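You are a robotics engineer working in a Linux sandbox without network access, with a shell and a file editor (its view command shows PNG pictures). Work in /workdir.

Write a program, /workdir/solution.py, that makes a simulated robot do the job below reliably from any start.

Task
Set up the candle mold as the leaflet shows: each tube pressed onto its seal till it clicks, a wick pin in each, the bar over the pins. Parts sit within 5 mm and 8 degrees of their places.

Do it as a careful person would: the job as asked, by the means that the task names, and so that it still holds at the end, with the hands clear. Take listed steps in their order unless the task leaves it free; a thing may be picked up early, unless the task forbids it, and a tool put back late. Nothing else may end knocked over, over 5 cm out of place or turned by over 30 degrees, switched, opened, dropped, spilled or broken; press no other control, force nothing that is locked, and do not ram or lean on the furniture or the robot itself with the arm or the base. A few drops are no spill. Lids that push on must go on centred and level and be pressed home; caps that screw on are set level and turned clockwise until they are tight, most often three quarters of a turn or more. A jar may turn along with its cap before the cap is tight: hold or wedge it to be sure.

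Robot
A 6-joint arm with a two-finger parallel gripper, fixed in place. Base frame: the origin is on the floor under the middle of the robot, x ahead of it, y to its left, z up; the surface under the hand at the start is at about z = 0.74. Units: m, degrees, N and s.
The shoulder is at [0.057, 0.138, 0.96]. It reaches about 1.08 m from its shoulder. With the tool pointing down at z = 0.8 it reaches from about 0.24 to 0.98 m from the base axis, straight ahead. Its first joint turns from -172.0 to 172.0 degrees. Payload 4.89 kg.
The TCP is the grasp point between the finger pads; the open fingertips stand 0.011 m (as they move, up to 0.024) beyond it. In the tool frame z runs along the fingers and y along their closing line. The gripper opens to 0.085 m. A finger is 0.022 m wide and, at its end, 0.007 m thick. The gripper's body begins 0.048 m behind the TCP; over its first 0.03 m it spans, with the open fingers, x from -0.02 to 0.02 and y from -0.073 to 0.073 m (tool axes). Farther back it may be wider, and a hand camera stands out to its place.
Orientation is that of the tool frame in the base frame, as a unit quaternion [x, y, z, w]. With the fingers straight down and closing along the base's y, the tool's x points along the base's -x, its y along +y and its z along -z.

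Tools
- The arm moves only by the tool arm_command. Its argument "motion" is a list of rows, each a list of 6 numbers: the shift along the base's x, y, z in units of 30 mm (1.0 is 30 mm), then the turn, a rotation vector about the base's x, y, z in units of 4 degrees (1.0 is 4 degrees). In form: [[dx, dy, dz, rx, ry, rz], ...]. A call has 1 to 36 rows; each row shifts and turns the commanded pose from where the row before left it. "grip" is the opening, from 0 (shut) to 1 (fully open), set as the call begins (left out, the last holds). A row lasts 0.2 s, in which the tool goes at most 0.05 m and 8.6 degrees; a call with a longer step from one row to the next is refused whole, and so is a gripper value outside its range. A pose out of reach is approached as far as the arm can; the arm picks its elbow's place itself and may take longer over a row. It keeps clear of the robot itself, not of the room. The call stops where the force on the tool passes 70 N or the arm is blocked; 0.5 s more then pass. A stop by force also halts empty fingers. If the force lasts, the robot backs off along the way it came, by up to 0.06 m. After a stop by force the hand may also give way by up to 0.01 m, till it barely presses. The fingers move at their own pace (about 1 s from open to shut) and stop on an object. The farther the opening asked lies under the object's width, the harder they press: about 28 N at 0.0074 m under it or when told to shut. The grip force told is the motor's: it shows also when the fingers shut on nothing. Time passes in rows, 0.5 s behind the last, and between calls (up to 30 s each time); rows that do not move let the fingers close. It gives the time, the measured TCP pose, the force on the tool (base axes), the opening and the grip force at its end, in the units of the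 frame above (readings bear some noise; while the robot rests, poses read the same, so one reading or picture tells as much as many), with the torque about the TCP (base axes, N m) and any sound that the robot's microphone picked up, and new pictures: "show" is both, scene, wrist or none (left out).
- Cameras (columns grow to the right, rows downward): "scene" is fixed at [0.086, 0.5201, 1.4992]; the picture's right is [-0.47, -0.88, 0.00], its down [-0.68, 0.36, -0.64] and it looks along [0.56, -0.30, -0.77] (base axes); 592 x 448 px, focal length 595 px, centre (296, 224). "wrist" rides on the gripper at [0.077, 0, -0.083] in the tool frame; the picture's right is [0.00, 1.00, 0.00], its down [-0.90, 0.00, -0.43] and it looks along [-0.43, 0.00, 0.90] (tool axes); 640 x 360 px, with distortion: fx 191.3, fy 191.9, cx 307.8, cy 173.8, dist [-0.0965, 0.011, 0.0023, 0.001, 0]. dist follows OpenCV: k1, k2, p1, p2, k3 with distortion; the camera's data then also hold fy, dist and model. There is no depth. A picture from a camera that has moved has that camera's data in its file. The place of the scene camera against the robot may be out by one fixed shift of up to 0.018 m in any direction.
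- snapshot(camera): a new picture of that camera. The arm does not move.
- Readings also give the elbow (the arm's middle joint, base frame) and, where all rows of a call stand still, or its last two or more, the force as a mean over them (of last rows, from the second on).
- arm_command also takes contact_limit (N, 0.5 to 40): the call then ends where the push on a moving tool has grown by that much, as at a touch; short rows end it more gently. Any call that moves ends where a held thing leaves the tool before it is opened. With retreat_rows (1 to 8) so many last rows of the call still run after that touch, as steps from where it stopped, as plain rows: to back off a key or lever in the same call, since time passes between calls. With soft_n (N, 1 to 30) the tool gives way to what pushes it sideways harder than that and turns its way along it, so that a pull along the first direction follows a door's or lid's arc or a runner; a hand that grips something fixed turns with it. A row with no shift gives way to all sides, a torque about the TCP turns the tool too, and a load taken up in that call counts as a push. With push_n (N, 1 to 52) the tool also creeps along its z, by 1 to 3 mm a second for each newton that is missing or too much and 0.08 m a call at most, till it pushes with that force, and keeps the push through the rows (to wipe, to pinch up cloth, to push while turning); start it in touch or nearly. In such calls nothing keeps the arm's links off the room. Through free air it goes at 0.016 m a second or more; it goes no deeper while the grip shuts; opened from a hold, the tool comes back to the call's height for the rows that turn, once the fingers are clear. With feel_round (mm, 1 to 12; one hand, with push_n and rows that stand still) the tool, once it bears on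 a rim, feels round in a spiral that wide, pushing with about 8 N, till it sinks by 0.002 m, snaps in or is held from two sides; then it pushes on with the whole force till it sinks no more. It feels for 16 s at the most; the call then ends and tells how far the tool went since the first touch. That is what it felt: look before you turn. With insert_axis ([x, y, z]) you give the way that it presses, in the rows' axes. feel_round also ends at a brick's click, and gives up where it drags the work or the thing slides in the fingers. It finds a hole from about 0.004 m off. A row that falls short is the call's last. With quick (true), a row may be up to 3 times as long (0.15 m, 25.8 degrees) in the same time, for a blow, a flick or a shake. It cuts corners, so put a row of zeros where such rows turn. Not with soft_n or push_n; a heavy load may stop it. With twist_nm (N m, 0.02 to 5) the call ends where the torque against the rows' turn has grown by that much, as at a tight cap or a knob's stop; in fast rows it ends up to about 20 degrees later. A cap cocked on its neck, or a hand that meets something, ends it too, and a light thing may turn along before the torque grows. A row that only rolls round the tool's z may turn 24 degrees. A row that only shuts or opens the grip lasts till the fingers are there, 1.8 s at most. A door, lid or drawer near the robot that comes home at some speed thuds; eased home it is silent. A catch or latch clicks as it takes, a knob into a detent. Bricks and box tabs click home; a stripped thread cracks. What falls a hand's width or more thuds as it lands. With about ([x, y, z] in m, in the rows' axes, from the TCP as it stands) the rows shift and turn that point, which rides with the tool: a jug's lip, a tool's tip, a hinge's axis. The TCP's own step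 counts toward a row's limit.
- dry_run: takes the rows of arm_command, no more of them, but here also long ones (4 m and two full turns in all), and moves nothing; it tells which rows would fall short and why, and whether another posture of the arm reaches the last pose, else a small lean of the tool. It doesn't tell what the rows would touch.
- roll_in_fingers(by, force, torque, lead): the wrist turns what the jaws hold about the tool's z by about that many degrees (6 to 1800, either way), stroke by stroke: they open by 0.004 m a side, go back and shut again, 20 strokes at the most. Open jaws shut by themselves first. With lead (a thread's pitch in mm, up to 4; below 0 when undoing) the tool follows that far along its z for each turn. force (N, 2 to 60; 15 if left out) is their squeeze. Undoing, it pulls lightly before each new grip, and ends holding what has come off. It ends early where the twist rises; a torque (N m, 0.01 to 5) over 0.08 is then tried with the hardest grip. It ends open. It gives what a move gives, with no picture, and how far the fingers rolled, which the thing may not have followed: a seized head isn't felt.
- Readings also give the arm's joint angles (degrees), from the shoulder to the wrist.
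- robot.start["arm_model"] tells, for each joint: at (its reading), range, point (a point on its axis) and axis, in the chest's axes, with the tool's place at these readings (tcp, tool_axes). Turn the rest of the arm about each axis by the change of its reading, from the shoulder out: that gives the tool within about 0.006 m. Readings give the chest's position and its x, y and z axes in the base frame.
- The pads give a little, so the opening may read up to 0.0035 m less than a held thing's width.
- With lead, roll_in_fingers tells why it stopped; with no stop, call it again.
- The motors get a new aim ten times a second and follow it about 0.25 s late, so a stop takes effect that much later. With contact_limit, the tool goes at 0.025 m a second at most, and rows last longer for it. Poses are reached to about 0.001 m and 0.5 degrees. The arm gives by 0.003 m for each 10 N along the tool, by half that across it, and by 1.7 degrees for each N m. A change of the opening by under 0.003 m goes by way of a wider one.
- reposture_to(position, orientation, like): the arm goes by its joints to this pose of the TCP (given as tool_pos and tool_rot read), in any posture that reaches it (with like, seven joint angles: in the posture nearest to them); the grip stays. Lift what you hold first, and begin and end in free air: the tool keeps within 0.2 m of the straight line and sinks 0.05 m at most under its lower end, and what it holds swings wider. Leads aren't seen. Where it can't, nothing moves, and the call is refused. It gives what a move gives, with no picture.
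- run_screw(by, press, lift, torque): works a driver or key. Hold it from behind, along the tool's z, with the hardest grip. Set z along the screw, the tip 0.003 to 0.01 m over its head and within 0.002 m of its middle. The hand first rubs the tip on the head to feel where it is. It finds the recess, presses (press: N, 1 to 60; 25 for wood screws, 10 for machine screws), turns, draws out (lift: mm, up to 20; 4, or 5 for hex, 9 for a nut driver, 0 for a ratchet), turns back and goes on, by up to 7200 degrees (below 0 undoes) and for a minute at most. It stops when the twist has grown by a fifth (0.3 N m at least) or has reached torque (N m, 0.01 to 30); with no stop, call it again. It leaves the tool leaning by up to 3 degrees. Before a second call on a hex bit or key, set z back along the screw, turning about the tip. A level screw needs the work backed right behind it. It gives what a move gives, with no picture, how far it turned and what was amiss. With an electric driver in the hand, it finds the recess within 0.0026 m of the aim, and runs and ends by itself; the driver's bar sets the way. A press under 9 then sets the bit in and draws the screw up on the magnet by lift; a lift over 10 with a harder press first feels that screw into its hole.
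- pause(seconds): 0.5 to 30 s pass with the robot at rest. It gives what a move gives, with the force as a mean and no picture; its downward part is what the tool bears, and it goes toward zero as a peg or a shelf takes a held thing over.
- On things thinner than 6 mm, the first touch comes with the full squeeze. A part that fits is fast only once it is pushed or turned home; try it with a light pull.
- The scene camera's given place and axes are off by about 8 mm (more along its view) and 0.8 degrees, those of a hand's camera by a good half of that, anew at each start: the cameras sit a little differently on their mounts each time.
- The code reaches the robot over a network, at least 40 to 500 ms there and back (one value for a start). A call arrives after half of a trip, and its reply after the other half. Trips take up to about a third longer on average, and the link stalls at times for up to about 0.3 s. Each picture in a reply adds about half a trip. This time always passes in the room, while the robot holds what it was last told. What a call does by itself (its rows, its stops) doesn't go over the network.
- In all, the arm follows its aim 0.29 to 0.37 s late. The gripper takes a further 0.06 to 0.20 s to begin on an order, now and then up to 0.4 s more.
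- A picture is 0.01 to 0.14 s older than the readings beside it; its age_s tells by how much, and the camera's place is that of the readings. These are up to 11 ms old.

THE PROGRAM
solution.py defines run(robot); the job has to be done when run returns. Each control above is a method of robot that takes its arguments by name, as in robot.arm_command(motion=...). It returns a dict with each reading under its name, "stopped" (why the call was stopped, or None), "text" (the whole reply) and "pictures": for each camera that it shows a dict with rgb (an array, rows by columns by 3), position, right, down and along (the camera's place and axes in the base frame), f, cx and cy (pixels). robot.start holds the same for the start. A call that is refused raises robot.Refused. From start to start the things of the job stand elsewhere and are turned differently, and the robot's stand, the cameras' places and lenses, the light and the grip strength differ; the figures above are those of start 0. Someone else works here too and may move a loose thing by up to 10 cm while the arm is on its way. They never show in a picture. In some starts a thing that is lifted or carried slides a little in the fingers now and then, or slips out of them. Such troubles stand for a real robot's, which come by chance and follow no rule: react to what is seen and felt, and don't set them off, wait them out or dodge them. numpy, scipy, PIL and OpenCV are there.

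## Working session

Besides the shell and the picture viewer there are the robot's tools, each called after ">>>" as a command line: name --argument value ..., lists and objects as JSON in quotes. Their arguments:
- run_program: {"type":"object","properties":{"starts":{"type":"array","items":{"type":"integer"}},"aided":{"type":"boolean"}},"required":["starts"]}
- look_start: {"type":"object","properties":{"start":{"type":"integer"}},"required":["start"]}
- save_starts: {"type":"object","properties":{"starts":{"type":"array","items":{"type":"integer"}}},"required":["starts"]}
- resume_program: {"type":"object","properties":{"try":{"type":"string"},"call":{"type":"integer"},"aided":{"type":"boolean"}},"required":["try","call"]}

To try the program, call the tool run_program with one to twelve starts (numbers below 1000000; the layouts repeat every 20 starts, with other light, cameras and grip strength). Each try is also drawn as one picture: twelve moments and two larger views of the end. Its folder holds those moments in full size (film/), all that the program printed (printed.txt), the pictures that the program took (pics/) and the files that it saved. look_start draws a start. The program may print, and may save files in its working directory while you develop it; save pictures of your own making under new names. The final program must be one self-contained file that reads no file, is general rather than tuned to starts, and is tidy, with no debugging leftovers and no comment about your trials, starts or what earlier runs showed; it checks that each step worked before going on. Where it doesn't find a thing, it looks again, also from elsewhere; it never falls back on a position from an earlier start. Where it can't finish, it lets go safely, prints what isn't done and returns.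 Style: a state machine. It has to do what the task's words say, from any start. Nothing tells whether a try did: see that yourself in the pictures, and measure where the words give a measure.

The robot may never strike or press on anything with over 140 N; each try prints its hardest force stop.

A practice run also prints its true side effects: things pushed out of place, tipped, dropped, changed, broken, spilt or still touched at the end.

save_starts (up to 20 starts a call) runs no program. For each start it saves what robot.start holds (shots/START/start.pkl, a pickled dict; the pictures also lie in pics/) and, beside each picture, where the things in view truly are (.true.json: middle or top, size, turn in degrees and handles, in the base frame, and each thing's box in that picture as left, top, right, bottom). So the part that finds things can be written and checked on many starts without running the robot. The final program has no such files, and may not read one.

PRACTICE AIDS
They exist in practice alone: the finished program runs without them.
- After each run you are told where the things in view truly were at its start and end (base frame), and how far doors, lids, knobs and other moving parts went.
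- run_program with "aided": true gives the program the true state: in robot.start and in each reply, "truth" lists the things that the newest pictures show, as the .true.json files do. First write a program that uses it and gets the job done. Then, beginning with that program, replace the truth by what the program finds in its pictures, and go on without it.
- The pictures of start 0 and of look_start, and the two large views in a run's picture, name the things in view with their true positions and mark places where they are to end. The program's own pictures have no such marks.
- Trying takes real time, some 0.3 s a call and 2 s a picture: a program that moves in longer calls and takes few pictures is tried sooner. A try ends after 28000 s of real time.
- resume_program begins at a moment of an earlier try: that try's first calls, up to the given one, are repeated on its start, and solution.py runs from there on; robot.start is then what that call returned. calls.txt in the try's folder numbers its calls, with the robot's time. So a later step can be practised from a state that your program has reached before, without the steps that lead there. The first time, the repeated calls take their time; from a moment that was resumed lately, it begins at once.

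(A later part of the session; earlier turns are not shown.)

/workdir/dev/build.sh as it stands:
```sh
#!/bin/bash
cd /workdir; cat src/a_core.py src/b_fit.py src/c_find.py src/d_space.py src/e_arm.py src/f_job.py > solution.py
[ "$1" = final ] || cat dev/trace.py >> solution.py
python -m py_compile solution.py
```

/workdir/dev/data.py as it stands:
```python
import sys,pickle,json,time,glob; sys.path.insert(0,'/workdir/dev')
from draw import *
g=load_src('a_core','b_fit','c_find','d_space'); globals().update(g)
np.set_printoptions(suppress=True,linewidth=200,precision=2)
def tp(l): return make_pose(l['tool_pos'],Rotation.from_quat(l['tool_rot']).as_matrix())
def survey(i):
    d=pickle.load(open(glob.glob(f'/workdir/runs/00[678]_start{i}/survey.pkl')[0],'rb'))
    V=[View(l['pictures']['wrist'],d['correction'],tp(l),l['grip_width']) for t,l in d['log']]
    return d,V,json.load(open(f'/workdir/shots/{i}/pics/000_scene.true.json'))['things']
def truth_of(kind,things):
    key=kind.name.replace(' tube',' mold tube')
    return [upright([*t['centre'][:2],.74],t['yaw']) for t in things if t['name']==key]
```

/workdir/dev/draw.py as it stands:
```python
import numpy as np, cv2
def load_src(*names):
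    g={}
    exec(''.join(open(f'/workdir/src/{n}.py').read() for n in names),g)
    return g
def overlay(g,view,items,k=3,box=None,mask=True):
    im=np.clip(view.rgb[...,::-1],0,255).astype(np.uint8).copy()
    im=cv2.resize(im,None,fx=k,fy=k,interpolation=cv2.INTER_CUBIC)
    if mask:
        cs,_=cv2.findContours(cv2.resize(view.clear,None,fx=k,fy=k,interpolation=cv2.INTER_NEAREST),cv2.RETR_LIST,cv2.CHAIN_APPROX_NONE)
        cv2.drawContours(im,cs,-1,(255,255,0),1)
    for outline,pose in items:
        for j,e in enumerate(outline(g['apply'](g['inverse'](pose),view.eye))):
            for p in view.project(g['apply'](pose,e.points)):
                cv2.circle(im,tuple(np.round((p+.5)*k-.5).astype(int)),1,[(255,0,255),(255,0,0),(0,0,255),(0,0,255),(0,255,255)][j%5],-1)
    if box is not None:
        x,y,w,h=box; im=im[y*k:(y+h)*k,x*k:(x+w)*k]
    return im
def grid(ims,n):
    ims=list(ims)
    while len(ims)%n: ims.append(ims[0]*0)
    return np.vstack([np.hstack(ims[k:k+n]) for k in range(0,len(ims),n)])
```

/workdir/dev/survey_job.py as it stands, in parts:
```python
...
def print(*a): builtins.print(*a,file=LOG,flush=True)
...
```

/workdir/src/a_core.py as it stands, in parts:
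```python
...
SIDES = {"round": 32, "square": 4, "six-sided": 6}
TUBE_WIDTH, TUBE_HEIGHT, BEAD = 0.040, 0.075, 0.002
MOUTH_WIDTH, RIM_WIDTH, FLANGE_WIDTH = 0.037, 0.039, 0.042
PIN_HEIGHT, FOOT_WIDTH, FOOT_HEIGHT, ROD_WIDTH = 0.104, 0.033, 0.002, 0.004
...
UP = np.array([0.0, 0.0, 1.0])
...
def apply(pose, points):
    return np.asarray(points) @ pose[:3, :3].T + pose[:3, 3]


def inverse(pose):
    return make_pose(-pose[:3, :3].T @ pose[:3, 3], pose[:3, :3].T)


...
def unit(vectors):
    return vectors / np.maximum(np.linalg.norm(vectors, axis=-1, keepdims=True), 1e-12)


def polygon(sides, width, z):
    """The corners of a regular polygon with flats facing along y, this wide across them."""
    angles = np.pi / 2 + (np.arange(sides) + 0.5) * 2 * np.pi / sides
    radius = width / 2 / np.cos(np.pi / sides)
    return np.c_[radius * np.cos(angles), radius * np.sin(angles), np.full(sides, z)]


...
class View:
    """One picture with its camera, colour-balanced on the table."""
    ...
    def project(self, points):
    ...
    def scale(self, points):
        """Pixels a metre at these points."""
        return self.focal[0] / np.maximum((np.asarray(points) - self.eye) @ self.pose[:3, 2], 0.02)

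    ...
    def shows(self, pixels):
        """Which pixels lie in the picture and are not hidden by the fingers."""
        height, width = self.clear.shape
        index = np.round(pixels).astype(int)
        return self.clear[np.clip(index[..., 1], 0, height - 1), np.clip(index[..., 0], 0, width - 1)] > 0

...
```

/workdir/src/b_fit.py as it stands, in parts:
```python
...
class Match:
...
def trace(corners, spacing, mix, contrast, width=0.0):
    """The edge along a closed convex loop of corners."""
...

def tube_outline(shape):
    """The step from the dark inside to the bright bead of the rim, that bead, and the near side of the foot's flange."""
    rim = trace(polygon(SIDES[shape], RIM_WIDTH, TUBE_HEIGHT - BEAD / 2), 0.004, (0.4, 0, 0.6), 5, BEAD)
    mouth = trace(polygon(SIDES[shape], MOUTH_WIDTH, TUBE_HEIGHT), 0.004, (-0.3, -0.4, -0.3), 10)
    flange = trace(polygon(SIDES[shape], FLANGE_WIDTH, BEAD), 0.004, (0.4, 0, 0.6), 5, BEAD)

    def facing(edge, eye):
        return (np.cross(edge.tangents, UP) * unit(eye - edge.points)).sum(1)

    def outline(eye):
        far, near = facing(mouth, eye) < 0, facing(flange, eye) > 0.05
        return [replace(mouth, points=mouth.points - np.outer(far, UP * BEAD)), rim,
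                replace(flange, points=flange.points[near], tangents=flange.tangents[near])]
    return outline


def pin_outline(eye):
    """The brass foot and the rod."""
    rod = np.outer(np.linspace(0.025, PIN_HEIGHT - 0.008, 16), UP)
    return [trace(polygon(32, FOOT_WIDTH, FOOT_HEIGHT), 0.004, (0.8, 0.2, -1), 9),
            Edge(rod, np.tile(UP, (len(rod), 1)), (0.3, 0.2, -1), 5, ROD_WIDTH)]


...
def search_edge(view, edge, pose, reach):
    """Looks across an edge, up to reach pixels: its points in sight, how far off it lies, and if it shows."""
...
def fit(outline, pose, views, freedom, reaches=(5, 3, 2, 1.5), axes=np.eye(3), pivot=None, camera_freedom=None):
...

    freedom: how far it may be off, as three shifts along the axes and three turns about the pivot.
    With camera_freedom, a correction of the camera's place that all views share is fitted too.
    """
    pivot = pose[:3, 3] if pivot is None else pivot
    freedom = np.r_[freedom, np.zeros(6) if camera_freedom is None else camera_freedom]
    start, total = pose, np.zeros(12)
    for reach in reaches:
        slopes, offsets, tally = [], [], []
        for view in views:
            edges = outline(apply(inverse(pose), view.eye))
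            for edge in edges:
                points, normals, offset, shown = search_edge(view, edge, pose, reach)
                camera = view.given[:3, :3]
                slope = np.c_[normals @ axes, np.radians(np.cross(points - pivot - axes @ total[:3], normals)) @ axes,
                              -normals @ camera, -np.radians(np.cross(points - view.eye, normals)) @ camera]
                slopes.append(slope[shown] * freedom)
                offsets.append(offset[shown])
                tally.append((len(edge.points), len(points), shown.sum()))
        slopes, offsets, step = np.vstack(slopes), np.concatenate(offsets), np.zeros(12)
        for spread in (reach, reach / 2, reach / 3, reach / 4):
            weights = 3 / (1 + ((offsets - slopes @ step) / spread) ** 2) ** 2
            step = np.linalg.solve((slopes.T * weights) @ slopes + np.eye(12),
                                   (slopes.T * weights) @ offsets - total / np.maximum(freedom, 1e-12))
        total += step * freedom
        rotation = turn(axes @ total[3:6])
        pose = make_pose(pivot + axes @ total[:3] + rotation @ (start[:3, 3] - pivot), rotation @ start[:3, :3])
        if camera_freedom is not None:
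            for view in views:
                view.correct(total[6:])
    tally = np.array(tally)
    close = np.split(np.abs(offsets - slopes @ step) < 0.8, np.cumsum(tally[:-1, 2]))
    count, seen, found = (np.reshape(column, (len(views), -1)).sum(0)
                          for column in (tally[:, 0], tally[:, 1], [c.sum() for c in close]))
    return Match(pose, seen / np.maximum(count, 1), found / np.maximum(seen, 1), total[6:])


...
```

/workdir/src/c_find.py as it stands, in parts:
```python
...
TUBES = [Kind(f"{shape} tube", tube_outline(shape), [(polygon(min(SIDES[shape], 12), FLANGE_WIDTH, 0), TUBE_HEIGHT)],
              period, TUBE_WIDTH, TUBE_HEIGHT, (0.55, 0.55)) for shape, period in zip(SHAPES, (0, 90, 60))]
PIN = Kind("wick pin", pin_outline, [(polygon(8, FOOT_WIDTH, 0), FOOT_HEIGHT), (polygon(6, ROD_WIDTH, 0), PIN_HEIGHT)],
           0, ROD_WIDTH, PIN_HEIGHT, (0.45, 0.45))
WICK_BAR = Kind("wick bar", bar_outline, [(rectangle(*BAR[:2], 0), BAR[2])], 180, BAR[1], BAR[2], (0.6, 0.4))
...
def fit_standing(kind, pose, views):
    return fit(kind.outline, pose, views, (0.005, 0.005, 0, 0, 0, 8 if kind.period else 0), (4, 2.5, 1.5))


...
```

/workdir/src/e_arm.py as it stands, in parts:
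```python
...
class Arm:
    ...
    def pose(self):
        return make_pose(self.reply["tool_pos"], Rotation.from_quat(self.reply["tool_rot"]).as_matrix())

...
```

```bash
cd /workdir; sed -n '/== choose/,$p' runs/009*/log.txt | cut -c1-230 | head -150
```

```text
== choose t=51.5 cpu=13 
   plan -> [0.0159, [448.6 466.  804.1] y-15.0 t180.0]
   plan -> [0.1125, [600.2 114.7 804.1] y-21.1 t180.0]
   plan -> [0.0722, [410.5 347.1 804.1] y-0.4 t180.0]
== approach t=51.5 cpu=13 the round tube on its seal
   plan -> [0.0159, [448.6 466.  804.1] y-15.0 t180.0]
     #20 10 {'grip': 1.0} [447.  466.9 876.2] err [-1.6  0.9 -1.9] F [-1.0, 0.0, 1.2] g 0.0852  
     pic 9 #21
   notice -> [six-sided tube [411.1 346.3 739.1] y-0.5 t0.0, round tube [448.9 464.9 739.1] y-45.0 t0.0]
== grip t=66.6 cpu=15 the round tube on its seal
     #22 1 {'grip': 0.6823529411764705} [447.  466.9 876.2] err [-1.6  0.9 -1.9] F [0.2, 0.1, 0.7] g 0.0584  
     #23 5 {} [447.9 464.9 845.5] err [-1.   0.  -0.6] F [0.0, 0.1, 0.0] g 0.0584  
     pic 10 #28
       true [0.45, 0.465, 0.777] -126.0 0 in tool [ 0.7 -0.4 68.7]
   fit [449.3 465.1 739.1] y-45.0 t0.0 seen [100. 100. 100.] found [ 38.  72. 100.]
== recover t=78.1 cpu=15 the round tube on its seal
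     #29 1 {'grip': 0.6823529411764705} [449.1 465.1 845.7] err [0. 0. 0.] F [0.4, 0.6, -0.4] g 0.0584  
     #30 6 {} [449.6 463.1 906. ] err [ 0.5 -2.   1.9] F [-0.1, 0.4, -1.0] g 0.0584  
== search t=81.3 cpu=15 the round tube on its seal
     #31 24 {'grip': 1.0} [469.9 464.4 986.9] err [-0.2  0.   0.8] F [0.1, 0.1, 0.5] g 0.0855  
     pic 11 #32
       true [0.45, 0.465, 0.777] -126.0 0 in tool [ 13.3  16.2 209.8]
     #33 10 {'grip': 1.0} [612.  323.3 986.2] err [0.5 0.4 0.1] F [0.2, 0.3, -0.8] g 0.0855  
     pic 12 #34
       true [0.45, 0.465, 0.777] -126.0 0 in tool [ 13.  215.6 208.2]
     #35 10 {'grip': 1.0} [752.8 182.9 987.3] err [-0.1  1.4  1.2] F [-0.8, 0.6, -0.6] g 0.0855  
     pic 13 #36
       true [0.45, 0.465, 0.777] -126.0 0 in tool [ 12.7 414.5 208.5]
   notice -> [wick bar [558.2 265.1 739.1] y-43.9 t0.0, wick pin [640.6 450.8 739.1] y-45.0 t0.0, six-sided tube [411.  347.1 739.1] y-0.4 t0.0, wick pin [800.5  98.7 739.1] y-45.0 t0.0, wick pin [682.8 401.5 739.1] y-45.0 t0.0, s
== choose t=96.1 cpu=21 the round tube on its seal
   plan -> [0.0246, [449.  465.9 804.1] y-105.0 t180.0]
   plan -> [0.1123, [600.1 114.6 804.1] y-111.2 t180.0]
   plan -> [0.0777, [411.  347.1 804.1] y-120.4 t180.0]
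== approach t=96.1 cpu=21 the six-sided tube on its seal
   plan -> [0.0777, [411.  347.1 804.1] y-120.4 t180.0]
     #37 17 {'grip': 1.0} [412.9 345.9 877.7] err [ 1.9 -1.2 -0.4] F [0.8, -0.7, 0.2] g 0.0855  
     pic 14 #38
       true [0.412, 0.346, 0.777] -121.0 0 in tool [  0.2   1.4 100.8]
   notice -> [wick bar [557.8 264.9 739.1] y-43.9 t0.0, six-sided tube [411.  346.8 739.1] y-0.9 t0.0, round tube [449.3 466.3 739.1] y-45.0 t0.0]
== grip t=107.1 cpu=23 the six-sided tube on its seal
     #39 1 {'grip': 0.6823529411764705} [413.1 345.8 877.8] err [ 2.1 -1.3 -0.3] F [0.8, 0.3, 0.5] g 0.0581  
     #40 5 {} [411.8 347.  846.3] err [0.8 0.2 0.2] F [-0.7, 0.0, -0.1] g 0.0581  
     pic 15 #41
       true [0.412, 0.346, 0.777] -121.0 0 in tool [ 0.7 -0.4 69.4]
   fit [411.  346.7 739.1] y-0.8 t0.0 seen [100. 100. 100.] found [ 57. 100. 100.]
     #42 11 {'contact_limit': 5} [410.7 345.6 805.3] err [-0.3 -1.1  1.2] F [-0.4, 0.6, 0.5] g 0.0581  
     pic 16 #43
       true [0.412, 0.346, 0.777] -121.0 0 in tool [-1.1 -0.8 28.3]
   fit [411.  346.7 739.1] y-1.1 t0.0 seen [100. 100. 100.] found [  7.  94. 100.]
== recover t=117.8 cpu=23 the six-sided tube on its seal
     #44 1 {'grip': 0.6823529411764705} [410.7 345.6 805.3] err [-0.3 -1.1  1.2] F [1.0, -0.6, 0.0] g 0.0581  
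     #45 9 {} [410.3 346.1 902.7] err [-0.7 -0.6 -0.2] F [-0.1, 0.0, -0.2] g 0.0581  
== search t=121.6 cpu=23 the six-sided tube on its seal
     #46 9 {'grip': 1.0} [469.7 464.6 986.7] err [-0.4  0.2  0.6] F [0.2, -0.1, -0.2] g 0.0853  
     pic 17 #47
       true [0.412, 0.346, 0.777] -121.0 0 in tool [124.6 -42.1 209.9]
     #48 10 {'grip': 1.0} [611.8 321.5 985.8] err [ 0.3 -1.4 -0.3] F [0.2, 1.4, 0.6] g 0.0853  
     pic 18 #49
       true [0.412, 0.346, 0.777] -121.0 0 in tool [123.4 159.2 208.7]
     #50 10 {'grip': 1.0} [753.8 181.4 986.4] err [ 0.9 -0.1  0.3] F [-0.3, 0.0, 0.3] g 0.0853  
     pic 19 #51
       true [0.412, 0.346, 0.777] -121.0 0 in tool [124.1 358.6 208.9]
   notice -> [wick bar [558.1 265.  739.1] y-43.9 t0.0, wick pin [640.5 450.7 739.1] y-45.0 t0.0, wick pin [800.7  98.6 739.1] y-45.0 t0.0, wick pin [682.7 401.4 739.1] y-45.0 t0.0, square tube [600.  114.4 739.1] y-21.0 t0.0, rou
== choose t=133.4 cpu=29 the six-sided tube on its seal
   plan -> [0.0246, [448.9 465.8 804.1] y-105.0 t180.0]
   plan -> [0.1128, [600.  114.4 804.1] y-111.0 t180.0]
   plan -> [0.0775, [410.8 346.9 804.1] y-120.3 t180.0]
== approach t=133.4 cpu=29 the square tube on its seal
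   plan -> [0.1128, [600.  114.4 804.1] y-111.0 t180.0]
     #52 10 {'grip': 1.0} [602.3 112.9 878.4] err [ 2.3 -1.5  0.3] F [0.0, 0.7, 0.0] g 0.0853  
     pic 20 #53
       true [0.601, 0.114, 0.777] 68.0 0 in tool [ -0.    1.6 101.3]
   notice -> [wick pin [801.2  98.7 739.1] y-45.0 t0.0, square tube [600.2 114.6 739.1] y-21.7 t0.0]
== grip t=143.0 cpu=31 the square tube on its seal
     #54 1 {'grip': 0.6823529411764705} [602.3 113.  878.3] err [ 2.3 -1.4  0.2] F [-0.2, 0.5, -0.4] g 0.0583  
     #55 5 {} [600.1 113.5 846.5] err [-0.1 -1.1  0.4] F [0.5, 0.4, 0.2] g 0.0583  
     pic 21 #57
       true [0.601, 0.114, 0.777] 68.0 0 in tool [ 0.4 -1.7 69.5]
   fit [600.3 114.4 739.1] y-21.5 t0.0 seen [100. 100. 100.] found [ 56. 100. 100.]
     #58 11 {'contact_limit': 5} [601.7 114.6 804.1] err [ 1.4  0.2 -0. ] F [0.2, -0.4, -0.4] g 0.0583  
     pic 22 #59
       true [0.601, 0.114, 0.777] 68.0 0 in tool [ 0.8  0.5 27.2]
   fit [600.2 114.7 739.1] y-21.4 t0.0 seen [100.  98. 100.] found [  0.  72. 100.]
== recover t=154.8 cpu=31 the square tube on its seal
     #60 1 {'grip': 0.6823529411764705} [601.7 114.6 804.2] err [1.4 0.2 0.1] F [-0.1, 1.5, -0.3] g 0.0583  
     #61 9 {} [601.1 114.5 901.9] err [ 0.8  0.1 -2.1] F [0.9, 0.7, 1.3] g 0.0583  
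== search t=158.7 cpu=31 the square tube on its seal
     #62 16 {'grip': 1.0} [471.4 463.7 985. ] err [ 1.3 -0.7 -1.1] F [0.6, -0.3, -0.7] g 0.0852  
     pic 23 #63
       true [0.601, 0.114, 0.777] 68.0 0 in tool [ 157.6 -336.3  210.4]
     #64 10 {'grip': 1.0} [611.4 323.8 984.6] err [-0.1  0.9 -1.5] F [-0.4, 0.9, -0.3] g 0.0852  
     pic 24 #65
       true [0.601, 0.114, 0.777] 68.0 0 in tool [ 155.8 -138.9  209.1]
     #66 10 {'grip': 1.0} [753.6 182.5 985.6] err [ 0.7  1.  -0.5] F [0.4, 0.3, -0.2] g 0.0852  
     pic 25 #67
       true [0.601, 0.114, 0.777] 68.0 0 in tool [154.5  61.6 209.5]
   notice -> [wick bar [558.1 265.1 739.1] y-43.9 t0.0, wick pin [640.4 450.7 739.1] y-45.0 t0.0, wick pin [800.5  98.7 739.1] y-45.0 t0.0, wick pin [682.7 401.5 739.1] y-45.0 t0.0, round tube [448.9 466.  739.1] y-45.0 t0.0, six-
== choose t=171.8 cpu=36 the square tube on its seal
   plan -> [0.0246, [448.9 466.  804.1] y-105.0 t180.0]
   plan -> [0.1127, [600.1 114.4 804.1] y-111.0 t180.0]
   plan -> [0.0775, [410.8 347.  804.1] y-120.3 t180.0]
== approach t=171.8 cpu=36 the round tube on its seal
   plan -> [0.0246, [448.9 466.  804.1] y-105.0 t180.0]
     #68 18 {'grip': 1.0} [448.9 467.2 878.6] err [0.  1.2 0.5] F [0.0, 0.4, -0.6] g 0.0852  
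     pic 26 #69
       true [0.45, 0.465, 0.777] -126.0 0 in tool [  1.5  -0.9 101.7]
   notice -> [wick pin [641.  450.5 739.1] y-45.0 t0.0, round tube [448.9 465.2 739.1] y-45.0 t0.0]
== grip t=182.7 cpu=38 the round tube on its seal
     #70 1 {'grip': 0.6823529411764705} [448.9 467.2 878.7] err [0.  1.2 0.6] F [-0.6, 0.5, -0.4] g 0.0584  
     #71 5 {} [449.5 466.3 845.4] err [ 0.6  1.1 -0.7] F [0.8, 0.8, 0.1] g 0.0584  
     pic 27 #74
       true [0.45, 0.465, 0.777] -126.0 0 in tool [ 0.1 -1.2 69.7]
   fit [448.7 465.2 739.1] y-45.0 t0.0 seen [100. 100. 100.] found [ 31.  66. 100.]
== recover t=191.8 cpu=39 the round tube on its seal
     #75 1 {'grip': 0.6823529411764705} [449.  465.5 846.7] err [0. 0. 0.] F [0.6, 0.1, -0.7] g 0.0584  
     #76 6 {} [450.4 466.2 903.9] err [ 1.4  0.7 -0.2] F [0.0, 0.6, -0.5] g 0.0584  
== search t=195.0 cpu=39 the round tube on its seal
     #77 9 {'grip': 1.0} [468.8 465.  985.2] err [-1.3  0.6 -0.9] F [-0.5, -0.3, 0.2] g 0.0854  
     pic 28 #78
       true [0.45, 0.465, 0.777] -126.0 0 in tool [ 13.7  13.4 208.2]
     #79 10 {'grip': 1.0} [611.3 322.  985.6] err [-0.2 -0.9 -0.5] F [0.3, -0.5, -0.1] g 0.0854  
     pic 29 #80
       true [0.45, 0.465, 0.777] -126.0 0 in tool [ 13.2 215.2 208.5]
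     #81 10 {'grip': 1.0} [752.4 180.  985.3] err [-0.5 -1.5 -0.8] F [-0.9, -0.2, -0.1] g 0.0854  
     pic 30 #82
       true [0.45, 0.465, 0.777] -126.0 0 in tool [ 13.1 415.2 208.5]
   notice -> [wick bar [558.  265.1 739.1] y-43.9 t0.0, wick pin [640.4 450.8 739.1] y-45.0 t0.0, wick pin [800.7  98.6 739.1] y-45.0 t0.0, wick pin [682.7 401.6 739.1] y-45.0 t0.0, six-sided tube [410.8 347.  739.1] y-0.4 t0.0, s
== choose t=206.8 cpu=44 the round tube on its seal
   plan -> [0.0246, [448.9 466.  804.1] y-105.0 t180.0]
   plan -> [0.1128, [600.  114.4 804.1] y-111.0 t180.0]
   plan -> [0.0776, [410.8 347.  804.1] y-120.4 t180.0]
== approach t=206.8 cpu=44 the six-sided tube on its seal
   plan -> [0.0776, [410.8 347.  804.1] y-120.4 t180.0]
     #83 17 {'grip': 1.0} [408.3 345.5 876.6] err [-2.5 -1.5 -1.5] F [-0.1, 0.3, -1.4] g 0.0854  
     pic 31 #84
       true [0.412, 0.346, 0.777] -121.0 0 in tool [-2.6 -2.5 99.6]
   notice -> [wick bar [557.9 264.9 739.1] y-43.9 t0.0, six-sided tube [411.3 346.8 739.1] y-1.0 t0.0, round tube [449.4 466.  739.1] y-45.0 t0.0]
== grip t=217.4 cpu=46 the six-sided tube on its seal
     #85 1 {'grip': 0.6823529411764705} [408.7 345.4 876.8] err [-2.1 -1.6 -1.3] F [-0.3, -0.3, -0.6] g 0.0586  
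     #86 5 {} [412.  346.9 846.3] err [0.7 0.1 0.2] F [0.4, 0.0, -0.5] g 0.0586  
     pic 32 #87
       true [0.412, 0.346, 0.777] -121.0 0 in tool [ 0.7 -0.1 69.5]
   fit [411.2 346.8 739.1] y-1.2 t0.0 seen [100. 100. 100.] found [ 47.  97. 100.]
== recover t=224.0 cpu=46 the six-sided tube on its seal
     #88 1 {'grip': 0.6823529411764705} [412.  346.9 846.4] err [0.  0.  0.1] F [-0.7, 1.4, -0.1] g 0.0586  
     #89 6 {} [412.7 346.6 903.5] err [ 0.7 -0.3 -0.5] F [-0.1, -1.1, -0.2] g 0.0586  
== search t=227.2 cpu=46 the six-sided tube on its seal
     #90 9 {'grip': 1.0} [470.  463.3 985.3] err [-0.1 -1.1 -0.8] F [0.3, -0.3, 0.4] g 0.0849  
     pic 33 #91
       true [0.412, 0.346, 0.777] -121.0 0 in tool [123.7 -41.7 208.6]
```

```bash
cd /workdir/dev; cat >> data.py <<'E'
KINDS={k.name:k for k in TUBES+[PIN,WICK_BAR]}
def pics(run):
    P=pickle.load(open(glob.glob(f'/workdir/runs/{run}/pics.pkl')[0],'rb'))
    for p in P:
        l=p['reply']; p['view']=View(l['pictures']['wrist'],p['correction'],tp(l),min(l['grip_width'],.085))
    return P
E
cat > t_close.py <<'E'
from data import *
P=pics('009*'); ims=[]; R={}
for i,p in enumerate(P):
    if 'grip' in p['where'] or p['where'][-2:]==['approach','look']:
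        k=KINDS[p['part'][0]]; v=p['view']; pose=fit_standing(k,p['part'][1],[v]).pose
        if i in (10,16,22): ims.append(overlay(g,v,[(k.outline,pose)],4,(230,90,160,200)))
        for j,e in enumerate(k.outline(apply(inverse(pose),v.eye))):
            ok=v.shows(v.project(apply(pose,e.points)))
            pts,n,off,sh=search_edge(v,e,pose,4)
            out=np.cross(e.tangents[ok],UP)@pose[:3,:3].T
            f=(out*unit(v.eye-pts)).sum(1); mm=off/(n*out).sum(1)*1000
            for nm,sel in (('near',f>.15),('side',abs(f)<=.15),('far',f<-.15)):
                R.setdefault((k.name,round(v.tool[2,3],2),j,nm),[]).extend(mm[sel&sh])
for k in sorted(R):
    if len(R[k])>3 and k[1] in (.8,.85,.88): print(k,len(R[k]),round(np.median(R[k]),2))
cv2.imwrite('../v/a.png',np.hstack(ims))
E
python t_close.py | paste - - - | column -t -s$'\t'
```

```text
bash: column: command not found
```

View /workdir/v/a.png

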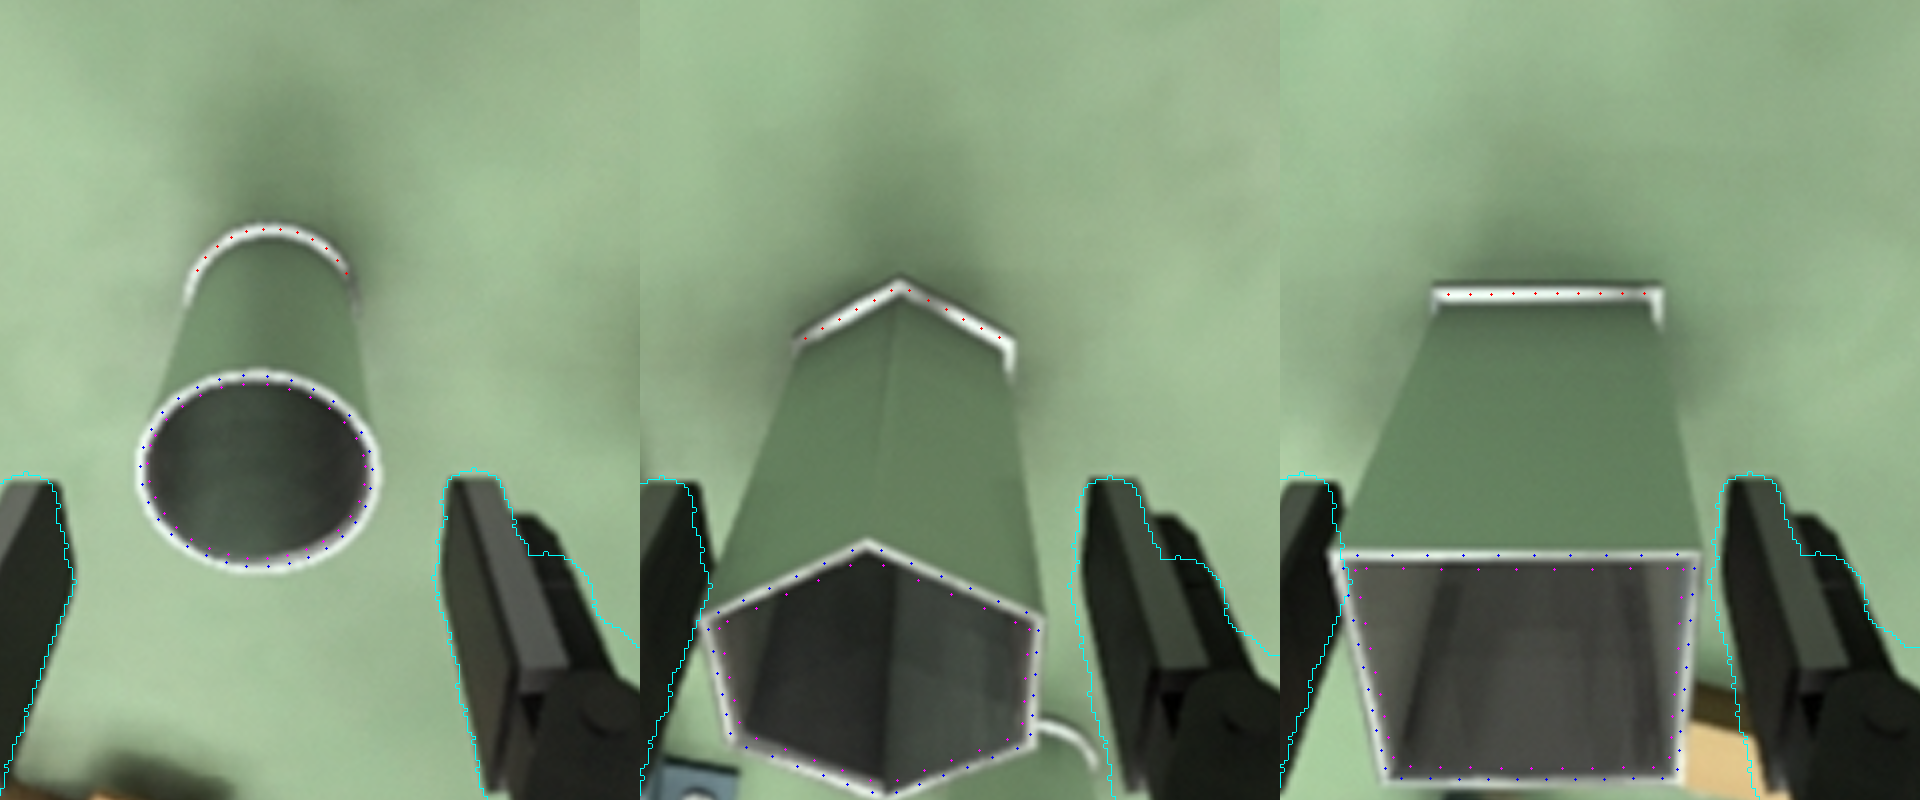

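```bash
cd /workdir/dev; cat > t_close.py <<'E'
from data import *
P=pics('009*'); R={}
for i,p in enumerate(P):
    if 'grip' in p['where'] or p['where'][-2:]==['approach','look']:
        k=KINDS[p['part'][0]]; v=p['view']; pose=fit_standing(k,p['part'][1],[v]).pose
        for j,e in enumerate(k.outline(apply(inverse(pose),v.eye))):
            ok=v.shows(v.project(apply(pose,e.points)))
            pts,n,off,sh=search_edge(v,e,pose,4)
            out=np.cross(e.tangents[ok],UP)@pose[:3,:3].T
            f=(out*unit(v.eye-pts)).sum(1); mm=off/(n*out).sum(1)*1000
            for nm,sel in (('near',f>.15),('side',abs(f)<=.15),('far',f<-.15)):
                R.setdefault((k.name,round(v.tool[2,3]/.04)*.04,j),{}).setdefault(nm,[]).extend(mm[sel&sh])
for k in sorted(R): print(k,{a:round(np.median(b),2) for a,b in R[k].items() if len(b)>3})
E
python t_close.py | sed 's/np.float64//g'
```

```text
('round tube', 0.84, 0) {'near': (0.68), 'side': (0.74), 'far': (1.17)}
('round tube', 0.84, 1) {'near': (0.12), 'side': (0.66), 'far': (0.76)}
('round tube', 0.84, 2) {'near': (-0.36), 'side': (-0.07)}
('six-sided tube', 0.8, 0) {'near': (1.0), 'side': (0.49), 'far': (1.26)}
('six-sided tube', 0.8, 1) {'near': (0.07), 'side': (0.05), 'far': (0.37)}
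('six-sided tube', 0.8, 2) {'near': (-0.13)}
('six-sided tube', 0.84, 0) {'near': (0.63), 'side': (0.18), 'far': (0.54)}
('six-sided tube', 0.84, 1) {'near': (0.13), 'side': (0.04), 'far': (0.17)}
('six-sided tube', 0.84, 2) {'near': (-0.12)}
('square tube', 0.8, 0) {'near': (1.21), 'side': (0.5), 'far': (1.44)}
('square tube', 0.8, 1) {'near': (0.11), 'side': (0.04), 'far': (0.46)}
('square tube', 0.8, 2) {'near': (-0.1)}
('square tube', 0.84, 0) {'near': (0.78), 'side': (0.14), 'far': (0.55)}
('square tube', 0.84, 1) {'near': (0.19), 'side': (0.03), 'far': (0.07)}
('square tube', 0.84, 2) {'near': (-0.22)}
```

```bash
cd /workdir; python - <<'E'
s=open('src/b_fit.py').read()
a=s.index("def tube_outline"); b=s.index("def pin_outline")
s=s[:a]+'''def tube_outline(shape):
    """The step from the dark inside to the rim, the bright rim, and the near side of the foot's flange."""
    sides, extra = SIDES[shape], 0.0007 if shape == "round" else 0
    mouth = trace(polygon(sides, MOUTH_WIDTH + extra, TUBE_HEIGHT - 0.001), 0.004, (-0.3, -0.4, -0.3), 10)
    rim = trace(polygon(sides, RIM_WIDTH + extra, TUBE_HEIGHT - 0.001), 0.004, (0.4, 0, 0.6), 5, 0.002)
    flange = trace(polygon(sides, FLANGE_WIDTH, 0.002), 0.004, (0.4, 0, 0.6), 5, 0.002)

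    def outline(eye):
        near = (np.cross(flange.tangents, UP) * unit(eye - flange.points)).sum(1) > 0.05
        return [mouth, rim, replace(flange, points=flange.points[near], tangents=flange.tangents[near])]
    return outline


'''+s[b:]
s=s.replace("slopes, offsets, tally = [], [], []","slopes, offsets, slack, tally = [], [], [], []")
s=s.replace("""                offsets.append(offset[shown])
""","""                offsets.append(offset[shown])
                slack.append(0.6 + 0.0004 * view.scale(points[shown]))
""").replace("np.abs(offsets - slopes @ step) < 0.8,","np.abs(offsets - slopes @ step) < np.concatenate(slack),")
open('src/b_fit.py','w').write(s)
s=open('src/a_core.py').read()
s=s.replace("TUBE_WIDTH, TUBE_HEIGHT, BEAD = 0.040, 0.075, 0.002\nMOUTH_WIDTH, RIM_WIDTH, FLANGE_WIDTH = 0.037, 0.039, 0.042","TUBE_WIDTH, TUBE_HEIGHT = 0.040, 0.075\nMOUTH_WIDTH, RIM_WIDTH, FLANGE_WIDTH = 0.0376, 0.0393, 0.0417")
open('src/a_core.py','w').write(s)
E
cd dev; python t_close.py | sed 's/np.float64//g'; cd ..; dev/build.sh
```

```text
('round tube', 0.84, 0) {'near': (-0.14), 'side': (-0.09), 'far': (-0.27)}
('round tube', 0.84, 1) {'near': (-0.05), 'side': (0.02), 'far': (0.01)}
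('round tube', 0.84, 2) {'near': (0.11), 'side': (0.04)}
('six-sided tube', 0.8, 0) {'near': (0.01), 'side': (0.03), 'far': (0.06)}
('six-sided tube', 0.8, 1) {'near': (-0.02), 'side': (-0.07), 'far': (0.16)}
('six-sided tube', 0.8, 2) {'near': (0.09)}
('six-sided tube', 0.84, 0) {'near': (-0.09), 'side': (-0.23), 'far': (-0.17)}
('six-sided tube', 0.84, 1) {'near': (-0.01), 'side': (-0.11), 'far': (0.03)}
('six-sided tube', 0.84, 2) {'near': (0.03)}
('square tube', 0.8, 0) {'near': (0.03), 'side': (0.09), 'far': (0.09)}
('square tube', 0.8, 1) {'near': (0.01), 'side': (-0.06), 'far': (0.4)}
('square tube', 0.8, 2) {'near': (0.06)}
('square tube', 0.84, 0) {'near': (-0.07), 'side': (-0.18), 'far': (-0.28)}
('square tube', 0.84, 1) {'near': (0.02), 'side': (-0.06), 'far': (-0.1)}
('square tube', 0.84, 2) {'near': (-0.09)}
```

>>> run_program --starts '[0]' --aided true

```text
start 0: the program ran to its end; ended at 598 s after 358 calls; force stops 0; side effects: none; picture: runs/010_start0/film.png
truly, at the start (base frame, m): wick pin middle [0.684, 0.401, 0.792], turned -78.0 degrees; wick pin middle [0.802, 0.098, 0.792], turned 58.0 degrees; wick pin middle [0.641, 0.45, 0.792], turned -137.0 degrees; wick bar middle [0.559, 0.265, 0.747], turned -44.0 degrees; round mold tube middle [0.45, 0.465, 0.777], turned -126.0 degrees; square mold tube middle [0.601, 0.114, 0.777], turned 68.0 degrees; six-sided mold tube middle [0.412, 0.346, 0.777], turned -121.0 degrees
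truly, at the end (base frame, m): wick pin middle [0.571, 0.389, 0.812], turned -70.0 degrees; wick pin middle [0.627, 0.335, 0.812], turned 72.0 degrees; wick pin middle [0.68, 0.283, 0.812], turned -152.0 degrees; wick bar middle [0.625, 0.336, 0.834], turned -45.0 degrees; round mold tube middle [0.573, 0.389, 0.79], turned -142.0 degrees; square mold tube middle [0.626, 0.336, 0.79], turned 45.0 degrees; six-sided mold tube middle [0.679, 0.283, 0.79], turned -165.0 degrees; candle mold leaflet middle [0.747, 0.543, 0.873], turned -44.0 degrees
```

```bash
cd /workdir; sed -n '/== choose/,$p' runs/010*/log.txt | grep -v -E "plan ->|pic " | cut -c1-170 | head -75
```

```text
== choose t=50.8 cpu=12 
== approach t=50.8 cpu=12 the six-sided tube on its seal
     #20 10 {'grip': 1.0} [410.  347.3 876.6] err [-0.4  0.2 -1.9] F [-0.3, -0.5, 0.4] g 0.0852  
   notice -> [wick bar [557.7 264.9 739.5] y-44.1 t0.0, six-sided tube [373.3 381.2 739.5] y-44.8 t0.0, round tube [449.  466.1 739.5] y-45.0 t0.0]
     #22 6 {'grip': 1.0} [373.2 380.4 877.4] err [-0.1 -0.8 -1.1] F [0.2, 0.1, 0.7] g 0.0852  
   notice -> [six-sided tube [373.9 380.9 739.5] y-44.5 t0.0, round tube [449.5 465.4 739.5] y-45.0 t0.0]
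== grip t=70.2 cpu=16 the six-sided tube on its seal
     #24 1 {'grip': 0.6823529411764705} [373.1 380.4 877.3] err [-0.2 -0.8 -1.2] F [0.1, 0.0, -0.7] g 0.0583  
     #25 5 {} [373.4 378.9 846.2] err [-0.5 -2.  -0.3] F [0.0, 0.6, 1.1] g 0.0583  
       true [0.375, 0.381, 0.778] -105.0 0 in tool [ 1.1  0.4 68.7]
   fit [373.8 380.7 739.5] y-44.7 t0.0 seen [100. 100. 100.] found [ 90.  92. 100.]
     #32 11 {'contact_limit': 5} [375.2 379.8 803.6] err [ 1.4 -0.9 -0.9] F [0.7, 0.3, 0.3] g 0.0583  
       true [0.375, 0.381, 0.778] -105.0 0 in tool [ 0.1 -1.4 25.7]
   fit [373.7 380.8 739.5] y-45.0 t0.0 seen [100. 100. 100.] found [ 83.  92. 100.]
     #39 1 {'grip': 0.0} [373.2 381.9 804.5] err [0.  0.  0.1] F [-0.5, 0.9, 0.3] g 0.0404  
       true [0.374, 0.382, 0.778] -105.0 0 in tool [ 0.8  0.  26.5]
     #41 5 {} [372.6 381.7 815.9] err [-0.6 -0.2 -0.5] F [0.2, -1.1, -0.4] g 0.0404  
== carry t=99.0 cpu=16 the six-sided tube on its seal
       true [0.374, 0.382, 0.789] -105.0 0 in tool [ 1.5 -0.1 26.9]
   held [ 0.2 -0.3 27.5] -> (array([ 0.2, -0.5, 27.3]), array([0.1, 0.1, 0. ]))  [ 70.  58. 100.] found [ 90.  95. 100.]
     #43 20 {} [677.9 281.6 845.3] err [ 0.3 -1.5 -0.9] F [0.1, 0.0, -1.0] g 0.0404  
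== seat t=105.1 cpu=16 the six-sided tube on its seal
       true [0.679, 0.281, 0.819] -165.0 0 in tool [ 1.2 -0.3 26.3]
   held [ 0.2 -0.5 27.3] -> (array([ 0.3,  0.1, 26.7]), array([ 0.1, -0.3, -0.1]))  [ 63.  61. 100.] found [100. 100. 100.]
     #45 4 {'contact_limit': 4} [676.5 283.8 837.9] err [-1.5  0.1  0.2] F [-0.2, 0.8, -0.1] g 0.0404  
       true [0.678, 0.282, 0.811] -165.0 1 in tool [ 1.4  0.2 26.8]
   held [ 0.3  0.1 26.7] -> (array([ 0.6,  0.1, 26.5]), array([ 0. ,  0. , -0.1]))  [ 63.  58. 100.] found [100. 100. 100.]
     #52 4 {'contact_limit': 4} [678.2 283.  828.1] err [ 0.4 -1.  -0.3] F [0.7, 0.0, -0.4] g 0.0404  
     #58 9 {'contact_limit': 12} [678.3 283.8 816.6] err [ 0.4 -0.6 13.2] F [-6.3, -2.2, 1.7] g 0.0404 snap stopped in row 8: the force on the tool changed by as much as 
== release t=125.5 cpu=16 the six-sided tube on its seal
     #60 1 {'grip': 0.6823529411764705} [678.3 283.8 816.6] err [ 0.  0. -2.] F [0.6, 0.5, 1.0] g 0.0588  
     #61 8 {} [678.9 283.5 905.1] err [ 0.6 -0.3 -1.4] F [0.7, 1.3, 0.6] g 0.0588  
       true [0.679, 0.283, 0.79] -165.0 0 in tool [  0.7  -1.1 114.9]
   is_in_place -> True
== choose t=131.9 cpu=16 the six-sided tube on its seal
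== approach t=131.9 cpu=16 the round tube on its seal
     #63 13 {'grip': 1.0} [447.5 465.7 878.2] err [-2.   0.3 -0.3] F [-0.8, 0.1, -0.1] g 0.0851  
       true [0.45, 0.465, 0.777] -126.0 0 in tool [  1.8   0.1 101.3]
   notice -> [round tube [448.8 465.3 739.5] y-45.0 t0.0]
== grip t=136.6 cpu=18 the round tube on its seal
     #65 1 {'grip': 0.6823529411764705} [447.7 465.6 878.3] err [-1.8  0.2 -0.2] F [-0.6, 0.2, -0.6] g 0.0586  
     #66 5 {} [448.3 466.1 846.9] err [-0.5  0.8  0.4] F [-0.3, 0.4, 0.3] g 0.0586  
       true [0.45, 0.465, 0.777] -126.0 0 in tool [ 1.5  0.4 69. ]
   fit [448.8 465.2 739.5] y-45.0 t0.0 seen [100. 100. 100.] found [ 91. 100. 100.]
     #69 11 {'contact_limit': 5} [450.1 465.4 803.9] err [ 1.3  0.2 -0.6] F [-0.5, 0.2, -0.6] g 0.0586  
       true [0.45, 0.465, 0.777] -126.0 0 in tool [ 0.1  0.5 26.9]
   fit [448.7 465.3 739.5] y-45.0 t0.0 seen [100. 100. 100.] found [ 97.  94. 100.]
     #76 1 {'grip': 0.0} [448.8 464.9 805.2] err [0.1 0.  1.1] F [-0.5, -0.5, 2.4] g 0.0403  
       true [0.45, 0.465, 0.778] -127.0 0 in tool [ 1.1 -0.3 27.2]
     #78 5 {} [448.5 466.2 816.4] err [-0.2  1.3  0.3] F [0.3, -0.2, 0.2] g 0.0403  
== carry t=160.0 cpu=18 the round tube on its seal
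       true [0.449, 0.466, 0.789] -127.0 0 in tool [ 0.5  0.1 27.3]
   held [-0.2 -0.  28.2] -> (array([ 0.1,  0.3, 27.7]), array([ 0. ,  0.1, -0. ]))  [ 69.  66. 100.] found [ 82.  76. 100.]
     #80 13 {} [573.8 389.9 846.4] err [ 1.7  0.3 -0.2] F [-0.6, 0.4, -0.4] g 0.0403  
== seat t=164.7 cpu=19 the round tube on its seal
       true [0.575, 0.389, 0.819] -142.0 1 in tool [ 1.3  0.4 27.5]
   held [ 0.1  0.3 27.7] -> (array([ 0.6,  0.2, 27.8]), array([ 0.1,  0. , -0. ]))  [ 69.  62. 100.] found [ 91.  90. 100.]
     #82 4 {'contact_limit': 4} [571.8 389.9 840.2] err [0.2 0.1 1.5] F [-0.4, 0.2, -0.5] g 0.0403  
       true [0.573, 0.39, 0.811] -142.0 0 in tool [ 1.  -0.4 28.1]
   held [ 0.6  0.2 27.8] -> (array([ 0.3,  0.6, 27.6]), array([-0.,  0.,  0.]))  [ 66.  62. 100.] found [ 90.  90. 100.]
     #89 4 {'contact_limit': 4} [573.3 389.2 830.7] err [ 1.2 -0.7  1.2] F [-0.5, -0.9, -0.7] g 0.0403  
     #95 9 {'contact_limit': 12} [571.9 389.6 817. ] err [ 0.2 -0.3 12.5] F [0.4, -3.9, -2.5] g 0.0403 snap stopped in row 7: the force on the tool changed by as much as 
== release t=185.1 cpu=19 the round tube on its seal
     #97 1 {'grip': 0.6823529411764705} [572.  389.5 817. ] err [ 0.1 -0.1 -2. ] F [0.2, 0.3, -0.1] g 0.0574  
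     #98 8 {} [570.2 389.5 905.8] err [-1.7 -0.1 -0.7] F [-0.5, 0.2, -0.3] g 0.0574  
       true [0.573, 0.389, 0.79] -142.0 0 in tool [  2.3  -1.3 115.7]
   is_in_place -> True
== choose t=191.5 cpu=19 the round tube on its seal
== approach t=191.5 cpu=19 the square tube on its seal
     #100 13 {'grip': 1.0} [598.3 117.9 878.4] err [-1.8  3.7 -0.1] F [0.5, -0.8, -0.2] g 0.0849  
       true [0.601, 0.114, 0.777] 68.0 0 in tool [  4.9   3.  101.4]
   notice -> [square tube [600.  114.2 739.5] y-21.2 t0.0]
== grip t=196.2 cpu=20 the square tube on its seal
     #102 1 {'grip': 0.6823529411764705} [598.3 118.  878.5] err [-1.8  3.8  0. ] F [0.2, -0.4, -0.2] g 0.0584  
     #103 5 {} [599.  116.9 847.7] err [-1.   2.7  1.2] F [0.1, 0.5, 1.0] g 0.0584  
```

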